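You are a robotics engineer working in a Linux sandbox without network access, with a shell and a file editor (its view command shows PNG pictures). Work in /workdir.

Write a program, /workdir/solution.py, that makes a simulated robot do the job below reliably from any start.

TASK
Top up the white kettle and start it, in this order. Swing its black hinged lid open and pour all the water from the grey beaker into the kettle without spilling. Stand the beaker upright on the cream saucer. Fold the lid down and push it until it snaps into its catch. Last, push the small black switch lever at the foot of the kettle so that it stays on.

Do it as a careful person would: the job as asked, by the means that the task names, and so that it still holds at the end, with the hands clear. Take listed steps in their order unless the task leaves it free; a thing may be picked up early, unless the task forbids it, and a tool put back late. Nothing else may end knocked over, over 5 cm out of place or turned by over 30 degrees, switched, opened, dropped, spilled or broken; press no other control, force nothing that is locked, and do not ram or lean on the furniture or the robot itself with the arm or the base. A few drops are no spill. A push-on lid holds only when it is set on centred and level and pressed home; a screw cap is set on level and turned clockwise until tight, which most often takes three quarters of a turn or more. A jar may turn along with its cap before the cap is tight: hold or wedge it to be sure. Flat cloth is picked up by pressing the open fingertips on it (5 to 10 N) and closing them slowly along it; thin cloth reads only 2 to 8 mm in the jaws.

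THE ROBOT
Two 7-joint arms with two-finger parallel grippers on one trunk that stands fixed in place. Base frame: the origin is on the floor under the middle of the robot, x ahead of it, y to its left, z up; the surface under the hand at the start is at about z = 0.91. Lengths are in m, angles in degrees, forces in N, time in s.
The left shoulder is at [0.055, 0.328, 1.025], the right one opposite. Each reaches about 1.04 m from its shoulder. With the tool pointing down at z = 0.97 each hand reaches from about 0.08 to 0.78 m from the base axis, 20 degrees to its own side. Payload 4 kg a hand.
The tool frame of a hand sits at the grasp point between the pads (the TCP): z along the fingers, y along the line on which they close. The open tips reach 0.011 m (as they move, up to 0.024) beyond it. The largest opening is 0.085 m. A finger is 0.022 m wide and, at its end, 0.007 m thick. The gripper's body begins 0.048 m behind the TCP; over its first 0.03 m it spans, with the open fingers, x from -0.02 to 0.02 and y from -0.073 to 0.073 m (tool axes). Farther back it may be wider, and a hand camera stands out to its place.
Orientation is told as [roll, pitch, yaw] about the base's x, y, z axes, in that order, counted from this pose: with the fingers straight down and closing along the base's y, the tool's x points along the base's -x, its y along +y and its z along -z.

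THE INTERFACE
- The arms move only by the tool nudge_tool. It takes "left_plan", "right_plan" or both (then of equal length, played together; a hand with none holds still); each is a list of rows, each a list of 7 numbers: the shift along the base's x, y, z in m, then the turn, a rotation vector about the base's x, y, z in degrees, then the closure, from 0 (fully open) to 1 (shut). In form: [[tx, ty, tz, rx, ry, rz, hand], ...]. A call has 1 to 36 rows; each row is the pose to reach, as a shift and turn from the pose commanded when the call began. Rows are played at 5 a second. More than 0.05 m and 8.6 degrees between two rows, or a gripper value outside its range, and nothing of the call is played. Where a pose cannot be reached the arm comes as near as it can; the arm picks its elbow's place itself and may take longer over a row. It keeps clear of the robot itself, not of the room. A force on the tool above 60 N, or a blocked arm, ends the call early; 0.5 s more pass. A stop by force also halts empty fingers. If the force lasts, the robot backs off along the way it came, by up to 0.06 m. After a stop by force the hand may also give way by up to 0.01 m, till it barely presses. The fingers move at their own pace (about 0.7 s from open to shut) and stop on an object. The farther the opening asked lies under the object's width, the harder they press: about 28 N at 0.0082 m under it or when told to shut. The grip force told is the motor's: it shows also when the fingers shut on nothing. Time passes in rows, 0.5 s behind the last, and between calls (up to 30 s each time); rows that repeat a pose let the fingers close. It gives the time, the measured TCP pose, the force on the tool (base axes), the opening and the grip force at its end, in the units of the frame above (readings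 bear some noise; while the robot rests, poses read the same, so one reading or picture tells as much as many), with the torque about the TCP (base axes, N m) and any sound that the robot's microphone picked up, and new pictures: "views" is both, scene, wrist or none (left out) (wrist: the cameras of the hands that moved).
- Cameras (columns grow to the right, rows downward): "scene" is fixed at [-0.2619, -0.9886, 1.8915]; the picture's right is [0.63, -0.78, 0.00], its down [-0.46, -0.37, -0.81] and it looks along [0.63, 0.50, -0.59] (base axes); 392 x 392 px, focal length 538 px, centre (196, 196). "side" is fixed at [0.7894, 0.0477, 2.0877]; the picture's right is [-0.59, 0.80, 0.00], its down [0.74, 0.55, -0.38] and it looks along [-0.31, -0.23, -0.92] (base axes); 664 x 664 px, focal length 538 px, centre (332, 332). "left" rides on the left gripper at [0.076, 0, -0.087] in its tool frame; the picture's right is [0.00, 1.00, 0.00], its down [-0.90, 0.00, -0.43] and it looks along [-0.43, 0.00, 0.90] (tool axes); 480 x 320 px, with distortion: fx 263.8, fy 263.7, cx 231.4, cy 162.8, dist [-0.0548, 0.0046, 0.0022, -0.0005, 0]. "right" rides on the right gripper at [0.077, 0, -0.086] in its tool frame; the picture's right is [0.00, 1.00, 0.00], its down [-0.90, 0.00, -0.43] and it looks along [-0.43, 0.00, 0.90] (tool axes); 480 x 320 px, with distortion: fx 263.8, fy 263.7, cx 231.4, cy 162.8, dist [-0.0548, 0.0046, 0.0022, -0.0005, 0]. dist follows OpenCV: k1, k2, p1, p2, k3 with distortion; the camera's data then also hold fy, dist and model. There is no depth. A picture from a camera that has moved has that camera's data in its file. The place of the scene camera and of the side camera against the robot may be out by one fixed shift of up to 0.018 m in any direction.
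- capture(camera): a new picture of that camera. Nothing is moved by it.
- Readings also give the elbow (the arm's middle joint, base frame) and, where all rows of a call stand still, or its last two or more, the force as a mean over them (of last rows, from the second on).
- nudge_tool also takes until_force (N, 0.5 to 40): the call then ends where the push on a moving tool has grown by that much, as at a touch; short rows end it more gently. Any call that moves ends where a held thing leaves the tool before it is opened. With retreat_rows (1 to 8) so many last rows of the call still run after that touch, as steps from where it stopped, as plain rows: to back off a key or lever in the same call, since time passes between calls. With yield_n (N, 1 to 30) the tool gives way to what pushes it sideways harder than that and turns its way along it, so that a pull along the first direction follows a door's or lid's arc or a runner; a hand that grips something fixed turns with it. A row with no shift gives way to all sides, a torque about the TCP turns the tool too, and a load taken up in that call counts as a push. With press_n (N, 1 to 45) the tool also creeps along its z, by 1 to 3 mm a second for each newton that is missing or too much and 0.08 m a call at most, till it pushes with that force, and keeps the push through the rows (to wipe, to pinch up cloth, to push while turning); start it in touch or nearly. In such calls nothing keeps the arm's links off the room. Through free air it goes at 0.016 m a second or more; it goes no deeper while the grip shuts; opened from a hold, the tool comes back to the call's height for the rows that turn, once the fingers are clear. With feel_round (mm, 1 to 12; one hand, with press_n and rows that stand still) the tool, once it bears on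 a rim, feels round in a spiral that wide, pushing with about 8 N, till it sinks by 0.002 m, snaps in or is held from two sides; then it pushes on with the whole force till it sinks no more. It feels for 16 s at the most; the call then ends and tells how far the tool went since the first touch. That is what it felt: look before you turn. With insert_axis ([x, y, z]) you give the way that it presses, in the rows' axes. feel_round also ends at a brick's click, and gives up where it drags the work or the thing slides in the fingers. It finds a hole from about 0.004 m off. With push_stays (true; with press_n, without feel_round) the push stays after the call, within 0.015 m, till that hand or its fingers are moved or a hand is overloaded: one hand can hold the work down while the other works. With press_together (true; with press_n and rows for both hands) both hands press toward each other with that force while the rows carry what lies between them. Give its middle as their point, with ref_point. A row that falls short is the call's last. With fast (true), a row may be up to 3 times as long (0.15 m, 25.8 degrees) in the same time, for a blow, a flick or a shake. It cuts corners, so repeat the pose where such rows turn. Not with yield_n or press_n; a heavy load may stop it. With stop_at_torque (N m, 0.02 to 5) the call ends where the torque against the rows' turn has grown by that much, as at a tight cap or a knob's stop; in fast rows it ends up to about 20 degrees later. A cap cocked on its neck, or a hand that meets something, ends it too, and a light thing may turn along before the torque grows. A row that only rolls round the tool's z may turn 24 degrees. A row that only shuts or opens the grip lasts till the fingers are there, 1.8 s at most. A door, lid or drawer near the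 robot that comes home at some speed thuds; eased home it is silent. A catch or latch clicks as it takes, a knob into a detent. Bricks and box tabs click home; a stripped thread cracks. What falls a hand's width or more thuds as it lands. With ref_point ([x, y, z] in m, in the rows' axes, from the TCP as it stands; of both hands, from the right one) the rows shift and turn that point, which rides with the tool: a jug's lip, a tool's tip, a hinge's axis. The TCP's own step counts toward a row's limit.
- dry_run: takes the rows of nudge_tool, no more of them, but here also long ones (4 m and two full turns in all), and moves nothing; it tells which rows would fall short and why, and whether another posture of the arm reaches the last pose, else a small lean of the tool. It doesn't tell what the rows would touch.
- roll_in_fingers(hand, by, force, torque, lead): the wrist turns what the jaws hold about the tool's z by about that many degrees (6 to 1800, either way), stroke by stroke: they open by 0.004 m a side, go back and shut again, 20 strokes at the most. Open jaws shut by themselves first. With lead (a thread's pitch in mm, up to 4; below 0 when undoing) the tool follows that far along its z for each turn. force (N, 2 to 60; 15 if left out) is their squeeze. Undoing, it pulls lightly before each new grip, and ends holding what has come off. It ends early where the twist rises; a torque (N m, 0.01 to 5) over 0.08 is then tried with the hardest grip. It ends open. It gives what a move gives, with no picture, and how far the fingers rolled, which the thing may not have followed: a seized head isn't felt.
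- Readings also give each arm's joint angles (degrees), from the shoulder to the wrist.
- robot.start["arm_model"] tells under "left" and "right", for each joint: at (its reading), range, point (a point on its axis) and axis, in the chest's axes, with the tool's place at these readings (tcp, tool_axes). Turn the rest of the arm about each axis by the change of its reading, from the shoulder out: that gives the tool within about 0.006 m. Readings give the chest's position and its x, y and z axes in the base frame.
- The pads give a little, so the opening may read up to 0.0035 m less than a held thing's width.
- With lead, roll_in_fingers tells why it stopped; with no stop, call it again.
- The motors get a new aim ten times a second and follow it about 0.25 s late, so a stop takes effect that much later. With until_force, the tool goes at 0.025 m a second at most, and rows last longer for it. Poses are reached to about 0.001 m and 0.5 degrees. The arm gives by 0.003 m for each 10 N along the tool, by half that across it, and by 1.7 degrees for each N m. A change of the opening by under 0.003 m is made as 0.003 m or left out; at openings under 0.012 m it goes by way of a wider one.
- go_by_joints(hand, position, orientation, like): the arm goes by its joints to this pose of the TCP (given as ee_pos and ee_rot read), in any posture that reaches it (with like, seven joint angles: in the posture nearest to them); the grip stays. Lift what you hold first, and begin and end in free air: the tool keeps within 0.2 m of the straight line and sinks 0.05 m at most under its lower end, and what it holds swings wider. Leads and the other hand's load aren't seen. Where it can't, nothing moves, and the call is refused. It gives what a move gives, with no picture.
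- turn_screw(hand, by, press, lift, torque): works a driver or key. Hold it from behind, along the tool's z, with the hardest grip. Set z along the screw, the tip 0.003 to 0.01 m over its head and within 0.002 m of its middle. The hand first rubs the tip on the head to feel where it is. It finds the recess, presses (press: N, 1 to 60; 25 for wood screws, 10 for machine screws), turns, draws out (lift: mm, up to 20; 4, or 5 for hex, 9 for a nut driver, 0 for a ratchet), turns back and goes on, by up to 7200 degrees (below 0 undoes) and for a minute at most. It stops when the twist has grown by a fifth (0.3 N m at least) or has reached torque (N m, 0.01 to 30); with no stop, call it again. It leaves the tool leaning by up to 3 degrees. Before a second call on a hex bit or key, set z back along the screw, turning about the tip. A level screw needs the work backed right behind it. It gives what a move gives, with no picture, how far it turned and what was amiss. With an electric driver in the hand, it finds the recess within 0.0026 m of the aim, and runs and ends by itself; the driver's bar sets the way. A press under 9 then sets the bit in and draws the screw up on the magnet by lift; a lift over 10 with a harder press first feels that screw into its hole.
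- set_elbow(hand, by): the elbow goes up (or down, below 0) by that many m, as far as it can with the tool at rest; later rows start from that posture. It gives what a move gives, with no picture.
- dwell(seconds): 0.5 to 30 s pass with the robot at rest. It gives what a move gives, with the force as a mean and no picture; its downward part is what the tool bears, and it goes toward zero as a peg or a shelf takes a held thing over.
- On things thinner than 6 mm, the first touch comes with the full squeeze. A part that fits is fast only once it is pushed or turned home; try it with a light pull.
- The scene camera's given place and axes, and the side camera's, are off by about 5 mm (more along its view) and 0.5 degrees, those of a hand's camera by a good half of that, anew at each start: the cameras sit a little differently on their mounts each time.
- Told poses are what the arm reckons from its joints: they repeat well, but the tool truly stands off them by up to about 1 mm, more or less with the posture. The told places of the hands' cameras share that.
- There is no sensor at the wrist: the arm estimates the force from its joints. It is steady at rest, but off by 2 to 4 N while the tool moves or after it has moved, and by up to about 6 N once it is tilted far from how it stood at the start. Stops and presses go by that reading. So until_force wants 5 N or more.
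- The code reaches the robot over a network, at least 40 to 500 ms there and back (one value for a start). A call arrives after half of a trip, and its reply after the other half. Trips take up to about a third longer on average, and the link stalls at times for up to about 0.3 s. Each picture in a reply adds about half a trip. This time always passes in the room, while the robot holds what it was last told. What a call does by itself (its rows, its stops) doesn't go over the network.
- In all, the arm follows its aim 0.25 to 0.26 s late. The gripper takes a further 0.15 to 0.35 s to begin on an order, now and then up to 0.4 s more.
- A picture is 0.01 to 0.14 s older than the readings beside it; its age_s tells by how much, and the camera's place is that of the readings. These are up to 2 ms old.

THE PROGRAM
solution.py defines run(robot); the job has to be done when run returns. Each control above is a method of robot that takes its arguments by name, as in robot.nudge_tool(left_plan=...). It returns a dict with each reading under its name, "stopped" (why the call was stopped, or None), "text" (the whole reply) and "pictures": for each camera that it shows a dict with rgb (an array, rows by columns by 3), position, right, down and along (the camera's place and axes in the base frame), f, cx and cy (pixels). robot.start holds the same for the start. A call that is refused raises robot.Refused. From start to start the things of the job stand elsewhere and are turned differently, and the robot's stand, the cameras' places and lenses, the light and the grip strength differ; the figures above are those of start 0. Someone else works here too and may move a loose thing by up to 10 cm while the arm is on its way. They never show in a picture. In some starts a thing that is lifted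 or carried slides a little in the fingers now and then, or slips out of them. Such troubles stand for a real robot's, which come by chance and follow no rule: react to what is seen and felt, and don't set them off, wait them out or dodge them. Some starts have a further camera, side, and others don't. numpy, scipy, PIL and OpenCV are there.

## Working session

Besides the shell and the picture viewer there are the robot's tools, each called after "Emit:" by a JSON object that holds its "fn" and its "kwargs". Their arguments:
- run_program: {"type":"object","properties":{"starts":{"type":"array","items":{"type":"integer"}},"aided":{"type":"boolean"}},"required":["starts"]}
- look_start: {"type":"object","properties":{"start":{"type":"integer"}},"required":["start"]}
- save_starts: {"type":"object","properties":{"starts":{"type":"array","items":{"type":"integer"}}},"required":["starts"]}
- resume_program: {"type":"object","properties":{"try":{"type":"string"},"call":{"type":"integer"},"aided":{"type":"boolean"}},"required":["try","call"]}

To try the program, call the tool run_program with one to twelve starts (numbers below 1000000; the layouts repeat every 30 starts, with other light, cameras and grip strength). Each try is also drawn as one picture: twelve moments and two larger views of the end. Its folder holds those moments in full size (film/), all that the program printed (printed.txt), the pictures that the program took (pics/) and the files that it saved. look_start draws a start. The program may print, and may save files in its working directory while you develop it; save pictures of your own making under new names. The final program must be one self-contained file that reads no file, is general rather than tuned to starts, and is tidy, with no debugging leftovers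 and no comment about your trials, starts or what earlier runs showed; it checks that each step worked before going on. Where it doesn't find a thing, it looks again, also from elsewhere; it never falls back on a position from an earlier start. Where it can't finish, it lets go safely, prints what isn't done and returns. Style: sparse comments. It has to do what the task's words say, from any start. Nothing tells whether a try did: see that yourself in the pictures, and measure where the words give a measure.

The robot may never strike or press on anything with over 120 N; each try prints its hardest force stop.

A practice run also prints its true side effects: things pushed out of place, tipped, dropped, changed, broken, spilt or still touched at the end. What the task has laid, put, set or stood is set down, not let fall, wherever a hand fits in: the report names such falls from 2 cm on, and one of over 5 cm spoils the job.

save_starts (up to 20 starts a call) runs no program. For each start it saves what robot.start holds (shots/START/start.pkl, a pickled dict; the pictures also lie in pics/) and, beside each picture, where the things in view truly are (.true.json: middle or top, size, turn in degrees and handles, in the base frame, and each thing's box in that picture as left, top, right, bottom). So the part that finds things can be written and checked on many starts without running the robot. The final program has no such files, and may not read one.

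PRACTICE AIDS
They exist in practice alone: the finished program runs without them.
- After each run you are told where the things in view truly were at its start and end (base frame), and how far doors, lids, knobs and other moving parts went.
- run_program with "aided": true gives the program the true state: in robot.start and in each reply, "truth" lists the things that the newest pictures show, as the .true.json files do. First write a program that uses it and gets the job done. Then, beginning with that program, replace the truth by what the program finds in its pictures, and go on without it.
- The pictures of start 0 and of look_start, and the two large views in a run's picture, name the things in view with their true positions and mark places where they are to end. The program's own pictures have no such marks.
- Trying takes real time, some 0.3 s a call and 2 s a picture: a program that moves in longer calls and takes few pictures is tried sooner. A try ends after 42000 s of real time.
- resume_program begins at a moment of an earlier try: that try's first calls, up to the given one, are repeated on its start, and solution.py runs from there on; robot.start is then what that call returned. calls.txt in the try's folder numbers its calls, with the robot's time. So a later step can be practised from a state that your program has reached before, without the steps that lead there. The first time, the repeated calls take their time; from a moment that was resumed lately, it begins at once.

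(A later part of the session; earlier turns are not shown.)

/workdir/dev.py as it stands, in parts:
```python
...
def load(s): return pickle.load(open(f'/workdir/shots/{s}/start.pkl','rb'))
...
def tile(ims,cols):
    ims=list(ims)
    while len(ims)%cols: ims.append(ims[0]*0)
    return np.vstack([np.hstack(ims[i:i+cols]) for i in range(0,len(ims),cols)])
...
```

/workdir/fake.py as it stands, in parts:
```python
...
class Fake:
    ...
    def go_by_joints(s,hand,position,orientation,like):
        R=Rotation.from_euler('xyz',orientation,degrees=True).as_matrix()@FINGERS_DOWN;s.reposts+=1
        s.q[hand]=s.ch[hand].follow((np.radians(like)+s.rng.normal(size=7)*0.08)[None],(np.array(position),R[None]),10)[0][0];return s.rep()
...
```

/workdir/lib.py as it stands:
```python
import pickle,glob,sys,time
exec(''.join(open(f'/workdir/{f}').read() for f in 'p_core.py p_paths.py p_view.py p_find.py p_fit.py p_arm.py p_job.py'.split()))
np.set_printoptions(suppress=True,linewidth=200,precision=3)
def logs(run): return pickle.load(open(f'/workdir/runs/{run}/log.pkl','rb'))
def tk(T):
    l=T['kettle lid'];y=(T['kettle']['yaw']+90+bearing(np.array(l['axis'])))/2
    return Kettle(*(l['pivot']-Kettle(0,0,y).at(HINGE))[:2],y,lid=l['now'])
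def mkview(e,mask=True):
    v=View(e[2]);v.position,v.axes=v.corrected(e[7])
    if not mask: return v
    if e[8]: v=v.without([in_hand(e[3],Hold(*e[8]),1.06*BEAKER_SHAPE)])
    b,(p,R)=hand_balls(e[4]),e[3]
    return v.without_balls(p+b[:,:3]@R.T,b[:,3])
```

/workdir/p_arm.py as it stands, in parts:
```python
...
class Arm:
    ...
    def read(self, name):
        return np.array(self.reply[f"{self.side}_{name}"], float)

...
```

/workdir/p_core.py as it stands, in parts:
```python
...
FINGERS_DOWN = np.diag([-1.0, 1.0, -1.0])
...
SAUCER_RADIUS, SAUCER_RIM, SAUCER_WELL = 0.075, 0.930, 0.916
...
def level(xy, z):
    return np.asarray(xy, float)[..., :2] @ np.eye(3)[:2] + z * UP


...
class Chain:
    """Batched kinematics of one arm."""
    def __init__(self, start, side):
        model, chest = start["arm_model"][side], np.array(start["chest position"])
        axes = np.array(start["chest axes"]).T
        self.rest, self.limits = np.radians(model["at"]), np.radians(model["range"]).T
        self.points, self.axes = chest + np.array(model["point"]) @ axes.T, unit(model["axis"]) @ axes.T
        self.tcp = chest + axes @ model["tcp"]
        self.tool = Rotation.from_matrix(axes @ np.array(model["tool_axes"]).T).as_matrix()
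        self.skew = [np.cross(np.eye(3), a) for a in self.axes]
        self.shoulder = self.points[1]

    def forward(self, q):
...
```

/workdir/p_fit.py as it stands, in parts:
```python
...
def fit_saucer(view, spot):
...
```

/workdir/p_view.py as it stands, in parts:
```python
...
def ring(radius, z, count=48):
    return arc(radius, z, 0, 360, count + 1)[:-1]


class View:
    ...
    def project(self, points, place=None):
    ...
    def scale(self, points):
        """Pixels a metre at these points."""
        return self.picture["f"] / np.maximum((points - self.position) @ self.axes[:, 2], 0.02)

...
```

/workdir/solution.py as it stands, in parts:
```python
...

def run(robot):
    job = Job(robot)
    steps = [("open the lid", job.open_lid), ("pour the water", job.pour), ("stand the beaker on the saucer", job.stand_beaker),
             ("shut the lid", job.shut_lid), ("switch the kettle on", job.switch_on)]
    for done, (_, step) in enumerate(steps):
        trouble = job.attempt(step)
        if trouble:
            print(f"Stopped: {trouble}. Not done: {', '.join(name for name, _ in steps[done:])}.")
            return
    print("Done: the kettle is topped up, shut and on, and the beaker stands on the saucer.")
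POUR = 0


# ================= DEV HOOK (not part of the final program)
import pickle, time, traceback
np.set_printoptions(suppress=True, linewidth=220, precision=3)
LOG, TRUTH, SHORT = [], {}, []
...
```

Emit:
{"fn": "run_program", "kwargs": {"starts": [31,33,34,35,36,37,42,50], "aided": true}}

```text
start 31: the program ran to its end; ended at 248 s after 105 calls; force stops 0; side effects: none; picture: runs/019_start31/film.png
truly, at the start (base frame, m): kettle lid middle [0.796, -0.492, 1.125], turned to -0.0 degrees (shut 0.0, open 82.0); ceramic beaker middle [0.59, -0.443, 0.958], turned -58.0 degrees; kettle middle [0.775, -0.512, 1.024], turned -135.0 degrees; saucer middle [0.603, -0.227, 0.92], turned 55.0 degrees; kettle switch middle [0.69, -0.46, 0.948], turned to 0.0 degrees (shut 0.0, open 14.0); handkerchief middle [0.349, 0.467, 0.88], its own corners [[0.355, 0.331, 0.88], [0.483, 0.468, 0.88], [0.345, 0.596, 0.881], [0.218, 0.459, 0.881]], 100% lying open; linen napkin middle [0.548, 0.265, 0.88], its own corners [[0.548, 0.067, 0.88], [0.746, 0.265, 0.88], [0.548, 0.463, 0.88], [0.35, 0.265, 0.88]], 100% lying open; ironing board middle [0.562, 0.251, 0.439], turned 135.0 degrees; top drawer middle [0.589, -0.423, 0.78], slid to 0.0 (shut 0.0, open 0.475)
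truly, at the end (base frame, m): kettle lid middle [0.797, -0.49, 1.125], turned to -0.0 degrees (shut 0.0, open 82.0); ceramic beaker middle [0.604, -0.227, 0.964], turned -40.0 degrees; kettle middle [0.777, -0.51, 1.024], turned -133.0 degrees; saucer middle [0.603, -0.227, 0.92], turned 55.0 degrees; kettle switch middle [0.691, -0.462, 0.939], turned to 14.0 degrees (shut 0.0, open 14.0); handkerchief middle [0.349, 0.467, 0.88], its own corners [[0.355, 0.331, 0.88], [0.483, 0.468, 0.88], [0.345, 0.596, 0.881], [0.218, 0.459, 0.881]], 100% lying open; lid middle [0.686, -0.686, 1.12], turned -135.0 degrees; linen napkin middle [0.548, 0.265, 0.88], its own corners [[0.548, 0.067, 0.88], [0.746, 0.265, 0.88], [0.548, 0.463, 0.88], [0.35, 0.265, 0.88]], 100% lying open; tea box middle [0.691, -0.617, 1.473], turned -138.0 degrees; tea box middle [0.791, -0.516, 1.473], turned -135.0 degrees; water bottle middle [0.686, -0.686, 1.016], turned -135.0 degrees; kettle base middle [0.798, -0.489, 0.921], turned -135.0 degrees; ironing board middle [0.562, 0.251, 0.439], turned 135.0 degrees; tea box middle [0.89, -0.417, 1.473], turned -134.0 degrees; kettle plug middle [0.967, -0.571, 1.1], turned -135.0 degrees; top drawer middle [0.589, -0.423, 0.78], slid to 0.0 (shut 0.0, open 0.475)
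truly, parts that move: kettle lid turns from 0 (shut) to 82 (open) degrees: -0 at the start, -0 to 82 on the way, -0 at the end; kettle switch turns from 0 (shut) to 14 (open) degrees: 0 at the start, 0 to 14 on the way, 14 at the end; top drawer slides from 0 (shut) to 475 (open) mm: 0 at the start, 0 to 0 on the way, 0 at the end; second drawer slides from 0 (shut) to 475 (open) mm: 0 at the start, 0 to 0 on the way, 0 at the end; iron heat dial turns from 0 (shut) to 270 (open) degrees: 0 at the start, 0 to 0 on the way, 0 at the end
Done: the kettle is topped up, shut and on, and the beaker stands on the saucer.
clock
247.3
real 642
    repost off by 77 miss 0.000 
PROBE lid 18 [ 2.6 -1.2 18.8] 0.9 mm
PROBE lever 9 [-1.8 -2.2  6.6] -8.4 mm

start 33: the program ran to its end; ended at 223 s after 102 calls; force stops 0; side effects: none; picture: runs/019_start33/film.png
truly, at the start (base frame, m): kettle lid middle [0.76, -0.527, 1.125], turned to -0.0 degrees (shut 0.0, open 82.0); ceramic beaker middle [0.4, -0.373, 0.958], turned 15.0 degrees; kettle middle [0.74, -0.547, 1.024], turned -135.0 degrees; saucer middle [0.554, -0.238, 0.92], turned 40.0 degrees; kettle switch middle [0.655, -0.496, 0.948], turned to 0.0 degrees (shut 0.0, open 14.0); handkerchief middle [0.314, 0.431, 0.88], its own corners [[0.32, 0.295, 0.88], [0.447, 0.433, 0.88], [0.31, 0.561, 0.881], [0.183, 0.424, 0.881]], 100% lying open; linen napkin middle [0.513, 0.23, 0.88], its own corners [[0.513, 0.032, 0.88], [0.711, 0.23, 0.88], [0.513, 0.428, 0.88], [0.315, 0.23, 0.88]], 100% lying open; ironing board middle [0.527, 0.216, 0.439], turned 135.0 degrees; top drawer middle [0.554, -0.459, 0.78], slid to 0.0 (shut 0.0, open 0.475); iron plug middle [0.805, 0.239, 1.08],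 turned -45.0 degrees
truly, at the end (base frame, m): kettle lid middle [0.762, -0.525, 1.125], turned to -0.0 degrees (shut 0.0, open 82.0); ceramic beaker middle [0.554, -0.238, 0.964], turned 50.0 degrees; kettle middle [0.743, -0.545, 1.024], turned -132.0 degrees; saucer middle [0.554, -0.238, 0.92], turned 40.0 degrees; kettle switch middle [0.656, -0.498, 0.939], turned to 14.0 degrees (shut 0.0, open 14.0); handkerchief middle [0.314, 0.431, 0.88], its own corners [[0.32, 0.295, 0.88], [0.447, 0.433, 0.88], [0.31, 0.561, 0.881], [0.183, 0.424, 0.881]], 100% lying open; lid middle [0.651, -0.721, 1.12], turned -135.0 degrees; linen napkin middle [0.513, 0.23, 0.88], its own corners [[0.513, 0.032, 0.88], [0.711, 0.23, 0.88], [0.513, 0.428, 0.88], [0.315, 0.23, 0.88]], 100% lying open; water bottle middle [0.651, -0.721, 1.016], turned -135.0 degrees; tea box middle [0.655, -0.652, 1.473], turned -138.0 degrees; tea box middle [0.756, -0.552, 1.473], turned -135.0 degrees; kettle base middle [0.762, -0.525, 0.921], turned -135.0 degrees; ironing board middle [0.527, 0.216, 0.439], turned 135.0 degrees; tea box middle [0.855, -0.452, 1.473], turned -134.0 degrees; top drawer middle [0.554, -0.459, 0.78], slid to 0.0 (shut 0.0, open 0.475); iron plug middle [0.805, 0.239, 1.08], turned -45.0 degrees
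truly, parts that move: kettle lid turns from 0 (shut) to 82 (open) degrees: -0 at the start, -0 to 81.9 on the way, -0 at the end; kettle switch turns from 0 (shut) to 14 (open) degrees: 0 at the start, 0 to 14 on the way, 14 at the end; top drawer slides from 0 (shut) to 475 (open) mm: 0 at the start, 0 to 0 on the way, 0 at the end; second drawer slides from 0 (shut) to 475 (open) mm: 0 at the start, 0 to 0 on the way, 0 at the end; iron heat dial turns from 0 (shut) to 270 (open) degrees: 0 at the start, 0 to 0 on the way, 0 at the end; tap spout turns from 0 (shut) to 60 (open) degrees: 0 at the start, 0 to 0 on the way, 0 at the end
Done: the kettle is topped up, shut and on, and the beaker stands on the saucer.
clock
222.6
real 559
PROBE lid 13 [ 4.9 -1.3 12.9] 0.2 mm
PROBE lever 9 [ 0.6 -0.7  9.3] -8.7 mm

start 34: the program ran to its end; ended at 244 s after 107 calls; force stops 0; side effects: none; picture: runs/019_start34/film.png
truly, at the start (base frame, m): kettle lid middle [0.796, -0.492, 1.125], turned to -0.0 degrees (shut 0.0, open 82.0); ceramic beaker middle [0.412, -0.439, 0.958], turned -115.0 degrees; kettle middle [0.775, -0.512, 1.024], turned -135.0 degrees; saucer middle [0.561, -0.228, 0.92], turned -15.0 degrees; kettle switch middle [0.69, -0.46, 0.948], turned to 0.0 degrees (shut 0.0, open 14.0); handkerchief middle [0.349, 0.467, 0.88], its own corners [[0.355, 0.331, 0.88], [0.483, 0.468, 0.88], [0.345, 0.596, 0.881], [0.218, 0.459, 0.881]], 100% lying open; linen napkin middle [0.548, 0.265, 0.88], its own corners [[0.548, 0.067, 0.88], [0.746, 0.265, 0.88], [0.548, 0.463, 0.88], [0.35, 0.265, 0.88]], 100% lying open; ironing board middle [0.562, 0.251, 0.439], turned 135.0 degrees; top drawer middle [0.589, -0.423, 0.78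], slid to 0.0 (shut 0.0, open 0.475)
truly, at the end (base frame, m): kettle lid middle [0.796, -0.492, 1.125], turned to -0.0 degrees (shut 0.0, open 82.0); ceramic beaker middle [0.562, -0.229, 0.964], turned -97.0 degrees; kettle middle [0.777, -0.512, 1.024], turned -133.0 degrees; saucer middle [0.561, -0.228, 0.92], turned -15.0 degrees; kettle switch middle [0.691, -0.464, 0.939], turned to 14.0 degrees (shut 0.0, open 14.0); handkerchief middle [0.349, 0.467, 0.88], its own corners [[0.355, 0.331, 0.88], [0.483, 0.468, 0.88], [0.345, 0.596, 0.881], [0.218, 0.459, 0.881]], 100% lying open; lid middle [0.686, -0.686, 1.12], turned -135.0 degrees; linen napkin middle [0.548, 0.265, 0.88], its own corners [[0.548, 0.067, 0.88], [0.746, 0.265, 0.88], [0.548, 0.463, 0.88], [0.35, 0.265, 0.88]], 100% lying open; water bottle middle [0.686, -0.686, 1.016], turned -135.0 degrees; tea box middle [0.691, -0.617, 1.473], turned -138.0 degrees; tea box middle [0.791, -0.516, 1.473], turned -135.0 degrees; kettle base middle [0.798, -0.489, 0.921], turned -135.0 degrees; ironing board middle [0.562, 0.251, 0.439], turned 135.0 degrees; top drawer middle [0.589, -0.423, 0.78], slid to 0.0 (shut 0.0, open 0.475); tea box middle [0.89, -0.417, 1.473], turned -134.0 degrees; kettle plug middle [0.967, -0.571, 1.1], turned -135.0 degrees
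truly, parts that move: kettle lid turns from 0 (shut) to 82 (open) degrees: -0 at the start, -0 to 81.9 on the way, -0 at the end; kettle switch turns from 0 (shut) to 14 (open) degrees: 0 at the start, 0 to 14 on the way, 14 at the end; top drawer slides from 0 (shut) to 475 (open) mm: 0 at the start, 0 to 0 on the way, 0 at the end; iron heat dial turns from 0 (shut) to 270 (open) degrees: 0 at the start, 0 to 0 on the way, 0 at the end; second drawer slides from 0 (shut) to 475 (open) mm: 0 at the start, 0 to 0 on the way, 0 at the end
Done: the kettle is topped up, shut and on, and the beaker stands on the saucer.
clock
243.5
real 620
    repost off by 44 miss 0.001 
    repost off by 226 miss 0.367 
    repost off by 214 miss 0.375 
    repost off by 218 miss 0.383 
TROUBLE no clear path (mast) @ stand_beaker/visit/prepare
    repost off by 235 miss 0.329 
    repost off by 219 miss 0.374 
    repost off by 227 miss 0.355 
TROUBLE no clear path (mast) @ stand_beaker/locate/visit/prepare
PROBE lid 9 [4. 3. 8.] 2.3 mm
PROBE lever 5 [3.9 1.1 5.8] -9.8 mm

start 35: the program ran to its end; ended at 276 s after 106 calls; force stops 0; side effects: none; picture: runs/019_start35/film.png
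truly, at the start (base frame, m): kettle lid middle [0.796, -0.492, 1.125], turned to -0.0 degrees (shut 0.0, open 82.0); ceramic beaker middle [0.528, -0.507, 0.958], turned 10.0 degrees; kettle middle [0.775, -0.512, 1.024], turned -135.0 degrees; saucer middle [0.489, -0.278, 0.92], turned -98.0 degrees; kettle switch middle [0.69, -0.46, 0.948], turned to 0.0 degrees (shut 0.0, open 14.0); handkerchief middle [0.349, 0.467, 0.88], its own corners [[0.355, 0.331, 0.88], [0.483, 0.468, 0.88], [0.345, 0.596, 0.881], [0.218, 0.459, 0.881]], 100% lying open; linen napkin middle [0.548, 0.265, 0.88], its own corners [[0.548, 0.067, 0.88], [0.746, 0.265, 0.88], [0.548, 0.463, 0.88], [0.35, 0.265, 0.88]], 100% lying open; ironing board middle [0.562, 0.251, 0.439], turned 135.0 degrees; top drawer middle [0.589, -0.423, 0.78], slid to 0.0 (shut 0.0, open 0.475)
truly, at the end (base frame, m): kettle lid middle [0.795, -0.49, 1.125], turned to -0.0 degrees (shut 0.0, open 82.0); ceramic beaker middle [0.49, -0.278, 0.964], turned 154.0 degrees; kettle middle [0.776, -0.51, 1.024], turned -133.0 degrees; saucer middle [0.489, -0.278, 0.92], turned -98.0 degrees; kettle switch middle [0.69, -0.462, 0.939], turned to 14.0 degrees (shut 0.0, open 14.0); handkerchief middle [0.349, 0.467, 0.88], its own corners [[0.355, 0.331, 0.88], [0.483, 0.468, 0.88], [0.345, 0.596, 0.881], [0.218, 0.459, 0.881]], 100% lying open; lid middle [0.686, -0.686, 1.12], turned -135.0 degrees; linen napkin middle [0.548, 0.265, 0.88], its own corners [[0.548, 0.067, 0.88], [0.746, 0.265, 0.88], [0.548, 0.463, 0.88], [0.35, 0.265, 0.88]], 100% lying open; water bottle middle [0.686, -0.686, 1.016], turned -135.0 degrees; tea box middle [0.691, -0.617, 1.473], turned -138.0 degrees; tea box middle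 [0.791, -0.516, 1.473], turned -135.0 degrees; kettle base middle [0.798, -0.489, 0.921], turned -135.0 degrees; ironing board middle [0.562, 0.251, 0.439], turned 135.0 degrees; tea box middle [0.59, -0.717, 1.473], turned -136.0 degrees; top drawer middle [0.589, -0.423, 0.78], slid to 0.0 (shut 0.0, open 0.475); tea box middle [0.89, -0.417, 1.473], turned -134.0 degrees
truly, parts that move: kettle lid turns from 0 (shut) to 82 (open) degrees: -0 at the start, -0 to 81.9 on the way, -0 at the end; kettle switch turns from 0 (shut) to 14 (open) degrees: 0 at the start, 0 to 14 on the way, 14 at the end; top drawer slides from 0 (shut) to 475 (open) mm: 0 at the start, 0 to 0 on the way, 0 at the end; second drawer slides from 0 (shut) to 475 (open) mm: 0 at the start, 0 to 0 on the way, 0 at the end; tap spout turns from 0 (shut) to 60 (open) degrees: 0 at the start, 0 to 0 on the way, 0 at the end; iron heat dial turns from 0 (shut) to 270 (open) degrees: 0 at the start, 0 to 0 on the way, 0 at the end
Done: the kettle is topped up, shut and on, and the beaker stands on the saucer.
clock
275.2
real 713
    repost off by 63 miss 0.000 
PROBE lid 15 [ 7.5  0.2 14.9] 0.9 mm
PROBE lever 7 [-0.9  0.   6.8] -8.1 mm

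start 36: the program ran to its end; ended at 236 s after 100 calls; force stops 0; side effects: none; picture: runs/019_start36/film.png
truly, at the start (base frame, m): kettle lid middle [0.796, -0.492, 1.125], turned to -0.0 degrees (shut 0.0, open 82.0); ceramic beaker middle [0.423, -0.339, 0.958], turned 179.0 degrees; kettle middle [0.775, -0.512, 1.024], turned -135.0 degrees; saucer middle [0.61, -0.275, 0.92], turned 98.0 degrees; kettle switch middle [0.69, -0.46, 0.948], turned to 0.0 degrees (shut 0.0, open 14.0); handkerchief middle [0.349, 0.467, 0.88], its own corners [[0.355, 0.331, 0.88], [0.483, 0.468, 0.88], [0.345, 0.596, 0.881], [0.218, 0.459, 0.881]], 100% lying open; linen napkin middle [0.548, 0.265, 0.88], its own corners [[0.548, 0.067, 0.88], [0.746, 0.265, 0.88], [0.548, 0.463, 0.88], [0.35, 0.265, 0.88]], 100% lying open; ironing board middle [0.562, 0.251, 0.439], turned 135.0 degrees; top drawer middle [0.589, -0.423, 0.78], slid to 0.0 (shut 0.0, open 0.475)
truly, at the end (base frame, m): kettle lid middle [0.793, -0.492, 1.125], turned to -0.0 degrees (shut 0.0, open 82.0); ceramic beaker middle [0.61, -0.275, 0.964], turned -22.0 degrees; kettle middle [0.773, -0.512, 1.024], turned -134.0 degrees; saucer middle [0.61, -0.275, 0.92], turned 98.0 degrees; kettle switch middle [0.688, -0.462, 0.939], turned to 14.0 degrees (shut 0.0, open 14.0); handkerchief middle [0.349, 0.467, 0.88], its own corners [[0.355, 0.331, 0.88], [0.483, 0.468, 0.88], [0.345, 0.596, 0.881], [0.218, 0.459, 0.881]], 100% lying open; lid middle [0.686, -0.686, 1.12], turned -135.0 degrees; linen napkin middle [0.548, 0.265, 0.88], its own corners [[0.548, 0.067, 0.88], [0.746, 0.265, 0.88], [0.548, 0.463, 0.88], [0.35, 0.265, 0.88]], 100% lying open; tea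 box middle [0.691, -0.617, 1.473], turned -138.0 degrees; water bottle middle [0.686, -0.686, 1.016], turned -135.0 degrees; tea box middle [0.791, -0.516, 1.473], turned -135.0 degrees; kettle base middle [0.798, -0.489, 0.921], turned -135.0 degrees; ironing board middle [0.562, 0.251, 0.439], turned 135.0 degrees; tea box middle [0.59, -0.717, 1.473], turned -136.0 degrees; tea box middle [0.89, -0.417, 1.473], turned -134.0 degrees; kettle plug middle [0.967, -0.571, 1.1], turned -135.0 degrees
truly, parts that move: kettle lid turns from 0 (shut) to 82 (open) degrees: -0 at the start, -0 to 81.9 on the way, -0 at the end; kettle switch turns from 0 (shut) to 14 (open) degrees: 0 at the start, 0 to 14 on the way, 14 at the end; top drawer slides from 0 (shut) to 475 (open) mm: 0 at the start, 0 to 0 on the way, 0 at the end; second drawer slides from 0 (shut) to 475 (open) mm: 0 at the start, 0 to 0 on the way, 0 at the end; tap spout turns from 0 (shut) to 60 (open) degrees: 0 at the start, 0 to 0 on the way, 0 at the end; iron heat dial turns from 0 (shut) to 270 (open) degrees: 0 at the start, 0 to 0 on the way, 0 at the end
Done: the kettle is topped up, shut and on, and the beaker stands on the saucer.
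clock
235.9
real 583
PROBE lid 13 [ 4.9 -0.8 12.2] 1.0 mm
PROBE lever 7 [ 0.7 -0.7  6.5] -9.7 mm

start 37: the program ran to its end; ended at 261 s after 100 calls; force stops 0; side effects: none; picture: runs/019_start37/film.png
truly, at the start (base frame, m): kettle lid middle [0.76, -0.527, 1.125], turned to -0.0 degrees (shut 0.0, open 82.0); ceramic beaker middle [0.447, -0.536, 0.958], turned -142.0 degrees; kettle middle [0.74, -0.547, 1.024], turned -135.0 degrees; saucer middle [0.576, -0.336, 0.92], turned 147.0 degrees; kettle switch middle [0.655, -0.496, 0.948], turned to 0.0 degrees (shut 0.0, open 14.0); handkerchief middle [0.314, 0.431, 0.88], its own corners [[0.32, 0.295, 0.88], [0.447, 0.433, 0.88], [0.31, 0.561, 0.881], [0.183, 0.424, 0.881]], 100% lying open; linen napkin middle [0.513, 0.23, 0.88], its own corners [[0.513, 0.032, 0.88], [0.711, 0.23, 0.88], [0.513, 0.428, 0.88], [0.315, 0.23, 0.88]], 100% lying open; ironing board middle [0.527, 0.216, 0.439], turned 135.0 degrees; top drawer middle [0.554, -0.459, 0.78], slid to 0.0 (shut 0.0, open 0.475)
truly, at the end (base frame, m): kettle lid middle [0.76, -0.526, 1.125], turned to -0.0 degrees (shut 0.0, open 82.0); ceramic beaker middle [0.575, -0.334, 0.964], turned -109.0 degrees; kettle middle [0.741, -0.546, 1.024], turned -133.0 degrees; saucer middle [0.576, -0.336, 0.92], turned 147.0 degrees; kettle switch middle [0.655, -0.497, 0.939], turned to 14.0 degrees (shut 0.0, open 14.0); handkerchief middle [0.314, 0.431, 0.88], its own corners [[0.32, 0.295, 0.88], [0.447, 0.433, 0.88], [0.31, 0.561, 0.881], [0.183, 0.424, 0.881]], 100% lying open; lid middle [0.651, -0.721, 1.12], turned -135.0 degrees; linen napkin middle [0.513, 0.23, 0.88], its own corners [[0.513, 0.032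, 0.88], [0.711, 0.23, 0.88], [0.513, 0.428, 0.88], [0.315, 0.23, 0.88]], 100% lying open; water bottle middle [0.651, -0.721, 1.016], turned -135.0 degrees; tea box middle [0.655, -0.652, 1.473], turned -138.0 degrees; tea box middle [0.756, -0.552, 1.473], turned -135.0 degrees; kettle base middle [0.762, -0.525, 0.921], turned -135.0 degrees; ironing board middle [0.527, 0.216, 0.439], turned 135.0 degrees; tea box middle [0.555, -0.752, 1.473], turned -136.0 degrees; tea box middle [0.855, -0.452, 1.473], turned -134.0 degrees; kettle plug middle [0.932, -0.607, 1.1], turned -135.0 degrees
truly, parts that move: kettle lid turns from 0 (shut) to 82 (open) degrees: -0 at the start, -0 to 82 on the way, -0 at the end; kettle switch turns from 0 (shut) to 14 (open) degrees: 0 at the start, 0 to 14 on the way, 14 at the end; top drawer slides from 0 (shut) to 475 (open) mm: 0 at the start, 0 to 0 on the way, 0 at the end; second drawer slides from 0 (shut) to 475 (open) mm: 0 at the start, 0 to 0 on the way, 0 at the end; tap spout turns from 0 (shut) to 60 (open) degrees: 0 at the start, 0 to 0 on the way, 0 at the end; iron heat dial turns from 0 (shut) to 270 (open) degrees: 0 at the start, 0 to 0 on the way, 0 at the end
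Done: the kettle is topped up, shut and on, and the beaker stands on the saucer.
clock
260.5
real 672
PROBE lid 11 [ 2.6  3.  10.5] 2.2 mm
PROBE lever 5 [ 2.1  1.  -0.6] -5.4 mm

start 42: the program ran to its end; ended at 261 s after 106 calls; force stops 0; side effects: none; picture: runs/019_start42/film.png
truly, at the start (base frame, m): kettle lid middle [0.76, -0.527, 1.125], turned to -0.0 degrees (shut 0.0, open 82.0); ceramic beaker middle [0.322, -0.474, 0.958], turned -96.0 degrees; kettle middle [0.74, -0.547, 1.024], turned -135.0 degrees; saucer middle [0.577, -0.395, 0.92], turned 130.0 degrees; kettle switch middle [0.655, -0.496, 0.948], turned to 0.0 degrees (shut 0.0, open 14.0); handkerchief middle [0.314, 0.431, 0.88], its own corners [[0.32, 0.295, 0.88], [0.447, 0.433, 0.88], [0.31, 0.561, 0.881], [0.183, 0.424, 0.881]], 100% lying open; linen napkin middle [0.513, 0.23, 0.88], its own corners [[0.513, 0.032, 0.88], [0.711, 0.23, 0.88], [0.513, 0.428, 0.88], [0.315, 0.23, 0.88]], 100% lying open; ironing board middle [0.527, 0.216, 0.439], turned 135.0 degrees; top drawer middle [0.554, -0.459, 0.78], slid to 0.0 (shut 0.0, open 0.475); iron plug middle [0.805, 0.239, 1.08], turned -45.0 degrees
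truly, at the end (base frame, m): kettle lid middle [0.761, -0.526, 1.125], turned to -0.0 degrees (shut 0.0, open 82.0); ceramic beaker middle [0.578, -0.394, 0.964], turned 62.0 degrees; kettle middle [0.741, -0.546, 1.024], turned -133.0 degrees; saucer middle [0.577, -0.395, 0.92], turned 130.0 degrees; kettle switch middle [0.655, -0.498, 0.939], turned to 14.0 degrees (shut 0.0, open 14.0); lid middle [0.651, -0.721, 1.12], turned -135.0 degrees; handkerchief middle [0.314, 0.431, 0.88], its own corners [[0.32, 0.295, 0.88], [0.447, 0.433, 0.88], [0.31, 0.561, 0.881], [0.183, 0.424, 0.881]], 100% lying open; linen napkin middle [0.513, 0.23, 0.88], its own corners [[0.513, 0.032, 0.88], [0.711, 0.23, 0.88], [0.513, 0.428, 0.88], [0.315, 0.23, 0.88]], 100% lying open; tea box middle [0.655, -0.652, 1.473], turned -138.0 degrees; tea box middle [0.756, -0.552, 1.473], turned -135.0 degrees; water bottle middle [0.651, -0.721, 1.016], turned -135.0 degrees; kettle base middle [0.762, -0.525, 0.921], turned -135.0 degrees; ironing board middle [0.527, 0.216, 0.439], turned 135.0 degrees; tea box middle [0.855, -0.452, 1.473], turned -134.0 degrees; kettle plug middle [0.932, -0.607, 1.1], turned -135.0 degrees; kettle cord middle [0.894, -0.592, 0.961]
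truly, parts that move: kettle lid turns from 0 (shut) to 82 (open) degrees: -0 at the start, -0 to 81.8 on the way, -0 at the end; kettle switch turns from 0 (shut) to 14 (open) degrees: 0 at the start, 0 to 14 on the way, 14 at the end; top drawer slides from 0 (shut) to 475 (open) mm: 0 at the start, 0 to 0 on the way, 0 at the end; second drawer slides from 0 (shut) to 475 (open) mm: 0 at the start, 0 to 0 on the way, 0 at the end; iron heat dial turns from 0 (shut) to 270 (open) degrees: 0 at the start, 0 to 0 on the way, 0 at the end; tap spout turns from 0 (shut) to 60 (open) degrees: 0 at the start, 0 to 0 on the way, 0 at the end
Done: the kettle is topped up, shut and on, and the beaker stands on the saucer.
clock
260.8
real 727
PROBE lid 13 [ 0.2  5.5 12.8] 1.1 mm
PROBE lever 7 [-3.8  3.9  6.6] -9.8 mm

start 50: the program ran to its end; ended at 225 s after 101 calls; force stops 0; side effects: none; picture: runs/019_start50/film.png
truly, at the start (base frame, m): kettle lid middle [0.96, 0.265, 1.125], turned to -0.0 degrees (shut 0.0, open 82.0); ceramic beaker middle [0.85, 0.018, 0.958], turned 41.0 degrees; kettle middle [0.96, 0.237, 1.024], turned -90.0 degrees; saucer middle [0.604, 0.282, 0.92], turned -62.0 degrees; kettle switch middle [0.863, 0.213, 0.948], turned to 0.0 degrees (shut 0.0, open 14.0); linen napkin middle [0.25, 0.625, 0.88], its own corners [[0.39, 0.485, 0.88], [0.39, 0.765, 0.88], [0.11, 0.765, 0.88], [0.11, 0.485, 0.88]], 100% lying open; iron heat dial middle [0.635, 0.625, 0.958], turned to 0.0 degrees (shut 0.0, open 270.0); ironing board middle [0.27, 0.625, 0.439], turned 180.0 degrees
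truly, at the end (base frame, m): kettle lid middle [0.96, 0.265, 1.125], turned to -0.0 degrees (shut 0.0, open 82.0); ceramic beaker middle [0.605, 0.282, 0.964], turned 163.0 degrees; kettle middle [0.96, 0.237, 1.024], turned -87.0 degrees; saucer middle [0.604, 0.282, 0.92], turned -62.0 degrees; kettle switch middle [0.866, 0.209, 0.939], turned to 14.0 degrees (shut 0.0, open 14.0); lid middle [1.02, 0.05, 1.12], turned -90.0 degrees; water bottle middle [1.02, 0.05, 1.016], turned -90.0 degrees; tea box middle [0.974, 0.102, 1.473], turned -93.0 degrees; kettle base middle [0.96, 0.268, 0.921], turned -90.0 degrees; tea box middle [0.974, 0.244, 1.473], turned -90.0 degrees; tea box middle [0.974, -0.04, 1.473], turned -91.0 degrees; top drawer middle [0.766, 0.167, 0.78], slid to 0.0 (shut 0.0, open 0.475); kettle plug middle [1.138, 0.33, 1.1], turned -90.0 degrees; tea box middle [0.975, 0.385, 1.473], turned -89.0 degrees; kettle cord middle [1.101, 0.313, 0.961]
truly, parts that move: kettle lid turns from 0 (shut) to 82 (open) degrees: -0 at the start, -0 to 81.9 on the way, -0 at the end; kettle switch turns from 0 (shut) to 14 (open) degrees: 0 at the start, 0 to 14 on the way, 14 at the end; iron heat dial turns from 0 (shut) to 270 (open) degrees: 0 at the start, 0 to 0 on the way, 0 at the end; top drawer slides from 0 (shut) to 475 (open) mm: 0 at the start, 0 to 0 on the way, 0 at the end; tap spout turns from 0 (shut) to 60 (open) degrees: 0 at the start, 0 to 0 on the way, 0 at the end; second drawer slides from 0 (shut) to 475 (open) mm: 0 at the start, 0 to 0 on the way, 0 at the end; tap lever turns from 0 (shut) to 40 (open) degrees: 0 at the start, 0 to 0 on the way, 0 at the end
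Done: the kettle is topped up, shut and on, and the beaker stands on the saucer.
clock
224.3
real 561
PROBE lid 13 [ 2.6 -1.6 12.9] 2.2 mm
PROBE lever 7 [-2.1 -0.3  4.8] -9.0 mm
```

```bash
cd /workdir && grep -v "kettle share\|pic " runs/019_start34/out.txt | cut -c1-200 | sed -n 22,85p; grep -B2 -A2 "repost off by [4-9][0-9]" runs/019_start3[15]/out.txt | cut -c1-220
```

```text
  51.7     plan direct cost 0.28 worst 0.59 joint range {'yaw': 17.0, 'pitch': 15.0} [-116  -58  -67  109   77  -34 -127]
  51.7     plan repost cost 0.08 worst 0.94 joint range {'yaw': -17.0, 'pitch': 27.0} [-146  -69  -40   35  112  -93  140]
  68.2 !!     repost off by 44 miss 0.001 
  68.2     plan direct cost 0.13 worst 0.82 joint range {'yaw': -22.0, 'pitch': 24.0} [-141  -58  -82   34  155  -82  130]
  79.6     send {'until_force': 7} p [ 0.798 -0.468  1.169] F [-2.6  1.4 -1.5] w 0.0236 
  92.9     survey beaker None None saucer None bottle [ 0.045 -0.211]
  92.9 == pour
  92.9 == fetch_beaker
  92.9 == visit
  92.9     plan direct cost 0.22 worst 0.94 joint range {'yaw': -53.0, 'pitch': 60.0, 'distance': 0.408} [-142  -62  -73   27  149  -89  126]
  97.4     survey beaker [ 0.7 -0.6] z 1.0042 tilt 0.0 saucer [1.5 0.2] bottle [ 0.045 -0.211]
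  97.4     plan direct cost 0.22 worst 0.68 joint range {'yaw': -97.0, 'pitch': 25.0, 'set_yaw': -74.0, 'way': 22.0, 'way_end': -48.0, 'lean': 23.0, 'height': 0.033} [-112  -38  -70   72  153  -89  15
  97.4     plan repost cost 0.24 worst 0.69 joint range {'yaw': -97.0, 'pitch': 25.0, 'set_yaw': -73.0, 'way': 21.0, 'way_end': -48.0, 'lean': 23.0, 'height': 0.033} [-113  -78  -59   87  161  -87  12
 109.5     survey beaker [ 0.2 -1.1] z 1.0042 tilt 0.0 saucer [1.5 0.2] bottle [ 0.045 -0.211]
 111.9     survey beaker [ 0.  -0.7] z 1.0046 tilt 0.0 saucer [1.5 0.2] bottle [ 0.045 -0.211]
 119.4     hold share 0.43 rim [ 28.5   0.1 -10.4] tilt 0.3 err [ 0.3  0.5 -0. ] true tilt 0
 119.4     plan direct cost 0.12 worst 0.95 lid {'way': 11.0, 'way_end': -43.0, 'lean': 15.0, 'height': 0.04} [-118  -84  -60  102  152  -72  133]
 126.1     hold share 0.38 rim [29.1 -0.  -9.1] tilt 0.2 err [-0.1 -0.2 -0. ] true tilt 1
 129.2     hold share 0.36 rim [29.1 -0.1 -9. ] tilt 0.6 err [ 0.1 -0.  -0.8] true tilt 1
 129.2 dry pour: every row is in reach
 129.2     hold share 0.37 rim [29.3 -0.4 -9.4] tilt 0.5 err [ 0.3  0.2 -0.5] true tilt 1
 129.2     water line 2.67
 132.8 == stand_beaker
 132.8 == visit
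 132.8     plan direct cost 1.40 worst 0.06 mast {'set_yaw': -70.0, 'yaw': -59.0, 'pitch': 60.0, 'distance': 0.322} [-122  -62  -71   73  139  -53  155]
 132.8     plan repost cost 0.10 worst 0.91 mast {'set_yaw': 62.0, 'yaw': 36.0, 'pitch': 51.0, 'distance': 0.434} [-107  -18  -37  111  133  -96  -71]
 132.8 !!     repost off by 226 miss 0.367 
 132.8     plan direct cost 1.40 worst 0.06 mast {'set_yaw': -64.0, 'yaw': -59.0, 'pitch': 60.0, 'distance': 0.32} [-122  -62  -71   73  139  -53  155]
 132.8     plan repost cost 0.10 worst 1.00 other arm {'set_yaw': 56.0, 'yaw': 40.0, 'pitch': 43.0, 'distance': 0.374} [-107   -3  -47  124  130  -75  -59]
 132.8 !!     repost off by 214 miss 0.375 
 132.8     plan direct cost 1.43 worst 0.04 mast {'set_yaw': -69.0, 'yaw': -59.0, 'pitch': 59.0, 'distance': 0.32} [-122  -62  -71   73  139  -53  155]
 132.8     plan repost cost 0.09 worst 0.92 reach {'set_yaw': 82.0, 'yaw': 36.0, 'pitch': 47.0, 'distance': 0.425} [-110  -15  -37  117  132  -93  -63]
 132.8 !!     repost off by 218 miss 0.383 
 132.8     plan direct cost 1.58 worst 0.08 mast {'set_yaw': -75.0, 'yaw': -59.0, 'pitch': 59.0, 'distance': 0.372} [-122  -62  -71   73  139  -53  155]
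 132.8 !! TROUBLE no clear path (mast) @ stand_beaker/visit/prepare
 132.8     survey beaker [-415.     2.3] z 1.0046 tilt 0.0 saucer None bottle [ 0.044 -0.211]
 132.8 == visit
 132.8     plan direct cost 1.34 worst 0.10 mast {'yaw': -59.0, 'pitch': 60.0, 'distance': 0.32} [-122  -62  -71   73  139  -53  155]
 132.8     plan repost cost 0.06 worst 0.94 joint range {'yaw': 29.0, 'pitch': 57.0, 'distance': 0.35} [-114  -34  -45  114  124  -98  -80]
 132.8 !!     repost off by 235 miss 0.329 
 132.8     plan direct cost 1.34 worst 0.10 mast {'yaw': -59.0, 'pitch': 60.0, 'distance': 0.32} [-122  -62  -71   73  139  -53  155]
 132.8     plan repost cost 0.05 worst 0.95 joint range {'yaw': 29.0, 'pitch': 47.0, 'distance': 0.377} [-113  -28  -35  126  125  -97  -64]
 132.8 !!     repost off by 219 miss 0.374 
 132.8     plan direct cost 1.34 worst 0.10 mast {'yaw': -59.0, 'pitch': 60.0, 'distance': 0.32} [-122  -62  -71   73  139  -53  155]
 132.8     plan repost cost 0.05 worst 0.95 mast {'yaw': 29.0, 'pitch': 51.0, 'distance': 0.362} [-113  -32  -39  122  124  -97  -72]
 132.8 !!     repost off by 227 miss 0.355 
 132.8     plan direct cost 1.34 worst 0.10 mast {'yaw': -59.0, 'pitch': 60.0, 'distance': 0.32} [-122  -62  -71   73  139  -53  155]
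 132.8 !! TROUBLE no clear path (mast) @ stand_beaker/locate/visit/prepare
 132.8     survey beaker [-415.     2.3] z 1.0046 tilt 0.0 saucer None bottle [ 0.044 -0.211]
 132.8 == visit
 132.8     plan direct cost 0.40 worst 0.94 mast {'yaw': -69.0, 'pitch': 60.0, 'distance': 0.33} [-122  -62  -71   73  139  -53  155]
 145.0     hold share 0.41 rim [24.  -0.1 -6.9] tilt 31.6 err [-0.2  0.5 -0.5] true tilt 32
 145.0     survey beaker [ -69.  -220.7] z 1.0046 tilt 0.0 saucer [ 0.8 -0.1] bottle [ 0.044 -0.211]
 145.0 == set_down
 145.0     plan direct cost 0.10 worst 0.76 joint range {'set_yaw': -72.0} [-106  -57  -68   79  144  -93  136]
 148.2     hold share 0.46 rim [24.1 -0.2 -7.5] tilt 0.6 err [-0.1  0.4 -0.6] true tilt 0
 154.0     send {'until_force': 7} p [ 0.561 -0.224  0.986] F [ 1.1  1.3 -2.2] w 0.0708 stopped in row 15 (right hand): the force on the tool changed by as much as was asked; the commanded pose now li
 154.0     touch at 0.4 mm
 159.9     survey beaker [ 1. -1.] z 1.0100 tilt 0.8 saucer [1.4 0.1] bottle [ 0.044 -0.211]
 159.9     survey beaker [ 2.1 -2.8] z 1.0059 tilt 0.0 saucer [1.5 0.1] bottle [ 0.044 -0.211]
 159.9     survey beaker [ 1. -1.] z 1.0102 tilt 0.8 saucer [ 1.4 -0. ] bottle [ 0.044 -0.211]
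 159.9 == shut_lid
 159.9 == swing_lid
 159.9     plan direct cost 0.11 worst 0.94 mast {'yaw': -25.0, 'pitch': 24.0} [-110  -72  -63   51  153 -102  121]
runs/019_start31/out.txt-  11.4     plan direct cost 1.39 worst 0.32 straight wrist {'pry': 44.0, 'yaw': 19.0, 'pitch': 21.0} [-114   11 -108  104   29   20  -21]
runs/019_start31/out.txt-  11.4     plan repost cost 0.44 worst 0.58 joint range {'pry': 51.0, 'yaw': 18.0, 'pitch': 15.0} [-132  -77  -44  108   71  -69 -140]
runs/019_start31/out.txt:  20.7 !!     repost off by 77 miss 0.000 
runs/019_start31/out.txt-  20.7     plan direct cost 0.75 worst 0.58 straight wrist {'pry': 43.0, 'yaw': -21.0, 'pitch': 15.0} [-110  -30  -91  108   33   -2  -63]
runs/019_start31/out.txt-  24.8   pic 1 open_lid/pry_lid/approach/check_kettle/look
--
runs/019_start35/out.txt-   9.8     plan direct cost 7.80 worst -1.41 reach {'pry': 41.0, 'yaw': 19.0, 'pitch': 15.0} [ -99   14 -101  104   53   25  -45]
runs/019_start35/out.txt-   9.8     plan repost cost 0.53 worst 0.57 joint range {'pry': 49.0, 'yaw': 17.0, 'pitch': 15.0} [-127  -73  -50  108   74  -61 -137]
runs/019_start35/out.txt:  19.0 !!     repost off by 63 miss 0.000 
runs/019_start35/out.txt-  19.0     plan direct cost 1.15 worst 0.34 straight wrist {'pry': 45.0, 'yaw': 17.0, 'pitch': 16.0} [-111  -30  -91  108   43   -2  -74]
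runs/019_start35/out.txt-  19.0     plan repost cost 0.90 worst 0.40 straight wrist {'pry': 41.0, 'yaw': -0.116, 'pitch': 19.0} [-118  -39 -104   84   24   34  -68]
```

```bash
cd /workdir && grep -n " 13[0-9]\.\| 12[5-9]\." runs/019_start34/calls.txt; cat p_core.py > solution.py; cat >> solution.py <<'E'
np.set_printoptions(suppress=True, precision=3, linewidth=200)
import pickle
E
python3 - <<'E'
import pickle
st=pickle.load(open('/workdir/shots/4/start.pkl','rb'))
open('/workdir/solution.py','a').write('ST = '+repr({k:st[k] for k in ('arm_model','chest position','chest axes')})+'''
def run(robot):
    ch = Chain(ST, 'right'); s = robot.start
    print(s.get('right_ee_pos'), s.get('right_joint angles'), s.get('right_elbow'))
    def go(q):
        p, R = ch.forward(np.radians([q]))[:2]
        a = Rotation.from_matrix(R[0] @ FINGERS_DOWN).as_euler('xyz', degrees=True)
        try:
            r = robot.go_by_joints(hand='right', position=p[0].tolist(), orientation=a.tolist(), like=q); print('OK', r['right_joint angles'], r['clock'])
        except robot.Refused as e: print('refused', p[0], e)
    go([-107, -18, -37, 111, 133, -96, -71])
    go([-114, -34, -45, 114, 124, -98, -80])
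    for by in (-0.1, 0.2):
        r = robot.set_elbow(hand='right', by=by); print(by, r['right_joint angles'], r['right_elbow'], r['clock'], r['right_ee_pos'])
    go([-107, -18, -37, 111, 133, -96, -71])
''')
E
```

```text
44:44 126.1 s nudge_tool
45:45 126.2 s capture
46:46 129.2 s nudge_tool
47:47 129.3 s capture
48:48 129.8 s dry_run
49:49 129.9 s capture
50:50 132.8 s nudge_tool
```

Emit:
{"fn": "resume_program", "kwargs": {"try": "019_start34", "call": 50}}

```text
start 34: the program ran to its end; ended at 138 s after 5 calls; force stops 0; side effects: pot is still touched; picture: runs/020_start34/film.png
truly, at the start (base frame, m): kettle lid middle [0.796, -0.492, 1.125], turned to -0.0 degrees (shut 0.0, open 82.0); ceramic beaker middle [0.412, -0.439, 0.958], turned -115.0 degrees; kettle middle [0.775, -0.512, 1.024], turned -135.0 degrees; saucer middle [0.561, -0.228, 0.92], turned -15.0 degrees; kettle switch middle [0.69, -0.46, 0.948], turned to 0.0 degrees (shut 0.0, open 14.0); handkerchief middle [0.349, 0.467, 0.88], its own corners [[0.355, 0.331, 0.88], [0.483, 0.468, 0.88], [0.345, 0.596, 0.881], [0.218, 0.459, 0.881]], 100% lying open; linen napkin middle [0.548, 0.265, 0.88], its own corners [[0.548, 0.067, 0.88], [0.746, 0.265, 0.88], [0.548, 0.463, 0.88], [0.35, 0.265, 0.88]], 100% lying open; ironing board middle [0.562, 0.251, 0.439], turned 135.0 degrees; top drawer middle [0.589, -0.423, 0.78], slid to 0.0 (shut 0.0, open 0.475)
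truly, at the end (base frame, m): kettle lid middle [0.763, -0.528, 1.182], turned to 81.9 degrees (shut 0.0, open 82.0); ceramic beaker middle [0.709, -0.335, 1.197], turned -72.0 degrees; kettle middle [0.777, -0.512, 1.024], turned -133.0 degrees; saucer middle [0.561, -0.228, 0.92], turned -15.0 degrees; kettle switch middle [0.69, -0.464, 0.948], turned to 0.0 degrees (shut 0.0, open 14.0); handkerchief middle [0.349, 0.467, 0.88], its own corners [[0.355, 0.331, 0.88], [0.483, 0.468, 0.88], [0.345, 0.596, 0.881], [0.218, 0.459, 0.881]], 100% lying open; linen napkin middle [0.548, 0.265, 0.88], its own corners [[0.548, 0.067, 0.88], [0.746, 0.265, 0.88], [0.548, 0.463, 0.88], [0.35, 0.265, 0.88]], 100% lying open; tea box middle [0.791, -0.516, 1.473], turned -135.0 degrees; tea box middle [0.89, -0.417, 1.473], turned -134.0 degrees; kettle base middle [0.798, -0.489, 0.921], turned -135.0 degrees; kettle plug middle [0.967, -0.571, 1.1], turned -135.0 degrees; lid middle [0.686, -0.686, 1.12], turned -135.0 degrees; ironing board middle [0.562, 0.251, 0.439], turned 135.0 degrees; tea box middle [0.691, -0.617, 1.473], turned -138.0 degrees; kettle cord middle [0.929, -0.557, 0.961]; water bottle middle [0.686, -0.686, 1.016], turned -135.0 degrees
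truly, parts that move: kettle lid turns from 0 (shut) to 82 (open) degrees: -0 at the start, -0 to 81.9 on the way, 81.9 at the end; kettle switch turns from 0 (shut) to 14 (open) degrees: 0 at the start, 0 to 0 on the way, 0 at the end; top drawer slides from 0 (shut) to 475 (open) mm: 0 at the start, 0 to 0 on the way, 0 at the end; iron heat dial turns from 0 (shut) to 270 (open) degrees: 0 at the start, 0 to 0 on the way, 0 at the end; second drawer slides from 0 (shut) to 475 (open) mm: 0 at the start, 0 to 0 on the way, 0 at the end
[0.7054, -0.3327, 1.2164] [-122.0, -61.5, -71.1, 72.6, 139.0, -53.4, 155.0] [0.25, -0.0091, 1.2199]
refused [ 0.347 -0.385  1.144] it found no way there; nothing moved
refused [ 0.392 -0.327  1.117] it found no way there; nothing moved
-0.1 [-130.9, -76.5, -44.8, 73.0, 107.6, -72.4, 168.3] [0.3231, -0.0151, 1.1179] 134.9 [0.7066, -0.332, 1.2164]
0.2 [-120.5, -47.5, -95.1, 72.8, 175.8, -45.0, 131.5] [0.209, -0.0529, 1.3041] 138.3 [0.7062, -0.332, 1.2163]
refused [ 0.347 -0.385  1.144] it found no way there; nothing moved
```

```bash
cd /workdir && cat > t21.py <<'E'
from lib import *
from dev import tile
ims=[]
for r in sorted(glob.glob('runs/01[679]_*')):
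    L=logs(r[5:]);print(r,open(r+'/calls.txt').read().split('nudge')[0].split('go_by')[0].count('capture'),end=' ')
    for e in L:
        if e[0].endswith('set_down/look'):
            v=mkview(e);T=e[5];s=level(T['saucer']['centre'],SAUCER_WELL);f=fit_saucer(v,s)
            print('share %.2f n %d need %.0f'%(f.share,f.count,0.068*v.scale(level(s,SAUCER_RIM))),((f.values-s)[:2]*1000).round(1),end=' ')
            im=np.asarray(e[2]['rgb'],np.uint8)[...,::-1].copy();im[v.free<.5,2]=120
            for p in v.project(level(s,0)+ring(SAUCER_RADIUS,SAUCER_RIM)): cv2.circle(im,tuple(int(x) for x in p),1,(0,255,0),-1)
            ims.append(im)
    print([ (np.array(e[8][0])*1000).round(0)[[0,2]].tolist() for e in L if e[8]])
cv2.imwrite('v/lp.png',tile(ims[:9],3))
E
python3 t21.py
```

```text
runs/016_start0 2 share 0.86 n 21 need 88 [ 2.  -0.9] [[31.0, -5.0], [31.0, -6.0], [31.0, -6.0], [31.0, -6.0], [31.0, -6.0], [31.0, -6.0]]
runs/016_start17 2 share 0.00 n 11 need 92 [0. 0.] [[31.0, -5.0], [30.0, -6.0], [30.0, -5.0], [29.0, -6.0], [29.0, -7.0], [30.0, -6.0]]
runs/016_start2 2 share 0.00 n 7 need 81 [0. 0.] [[28.0, -13.0], [27.0, -14.0], [27.0, -14.0], [27.0, -14.0], [27.0, -14.0], [28.0, -14.0]]
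runs/017_start12 2 share 0.00 n 8 need 95 [0. 0.] [[31.0, -4.0], [30.0, -5.0], [31.0, -5.0], [30.0, -5.0], [30.0, -2.0], [30.0, -2.0], [31.0, -5.0]]
runs/017_start20 2 share 1.00 n 15 need 91 [0.4 1.2] [[31.0, -4.0], [30.0, -4.0], [31.0, -4.0], [32.0, -4.0], [31.0, -4.0], [31.0, -6.0], [31.0, -6.0]]
runs/017_start26 2 share 0.00 n 9 need 93 [0. 0.] [[31.0, -4.0], [31.0, -5.0], [31.0, -5.0], [31.0, -5.0], [30.0, -3.0], [31.0, -3.0], [31.0, -5.0]]
runs/017_start9 2 share 0.00 n 11 need 88 [0. 0.] [[31.0, -4.0], [30.0, -4.0], [30.0, -4.0], [30.0, -4.0], [30.0, 1.0], [30.0, -2.0], [27.0, -8.0]]
runs/019_start31 2 share 1.00 n 16 need 90 [0.9 1.1] [[31.0, -4.0], [31.0, -4.0], [32.0, -4.0], [31.0, -4.0], [31.0, -4.0], [31.0, -4.0]]
runs/019_start33 2 share 1.00 n 16 need 89 [ 0.  -0.5] [[30.0, -7.0], [31.0, -8.0], [31.0, -8.0], [30.0, -8.0], [30.0, -8.0], [31.0, -7.0]]
runs/019_start34 2 share 1.00 n 18 need 80 [ 0.8 -0.4] [[29.0, -10.0], [28.0, -10.0], [29.0, -9.0], [29.0, -9.0], [29.0, -9.0], [24.0, -7.0]]
runs/019_start35 2 share 0.00 n 12 need 93 [0. 0.] [[31.0, -4.0], [32.0, -3.0], [31.0, -3.0], [32.0, -3.0], [31.0, -3.0], [31.0, -3.0]]
runs/019_start36 2 share 0.00 n 12 need 93 [0. 0.] [[31.0, -5.0], [31.0, -5.0], [31.0, -5.0], [32.0, -5.0], [32.0, -5.0], [32.0, -5.0]]
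runs/019_start37 2 share 0.00 n 12 need 92 [0. 0.] [[31.0, -4.0], [31.0, -4.0], [31.0, -4.0], [32.0, -3.0], [32.0, -4.0], [31.0, -3.0]]
runs/019_start42 2 share 0.00 n 6 need 90 [0. 0.] [[30.0, -10.0], [30.0, -10.0], [31.0, -11.0], [31.0, -10.0], [31.0, -10.0], [31.0, -10.0]]
runs/019_start50 2 share 1.00 n 19 need 82 [ 0.3 -0.5] [[30.0, -10.0], [29.0, -10.0], [29.0, -10.0], [29.0, -10.0], [29.0, -10.0], [29.0, -10.0]]
```

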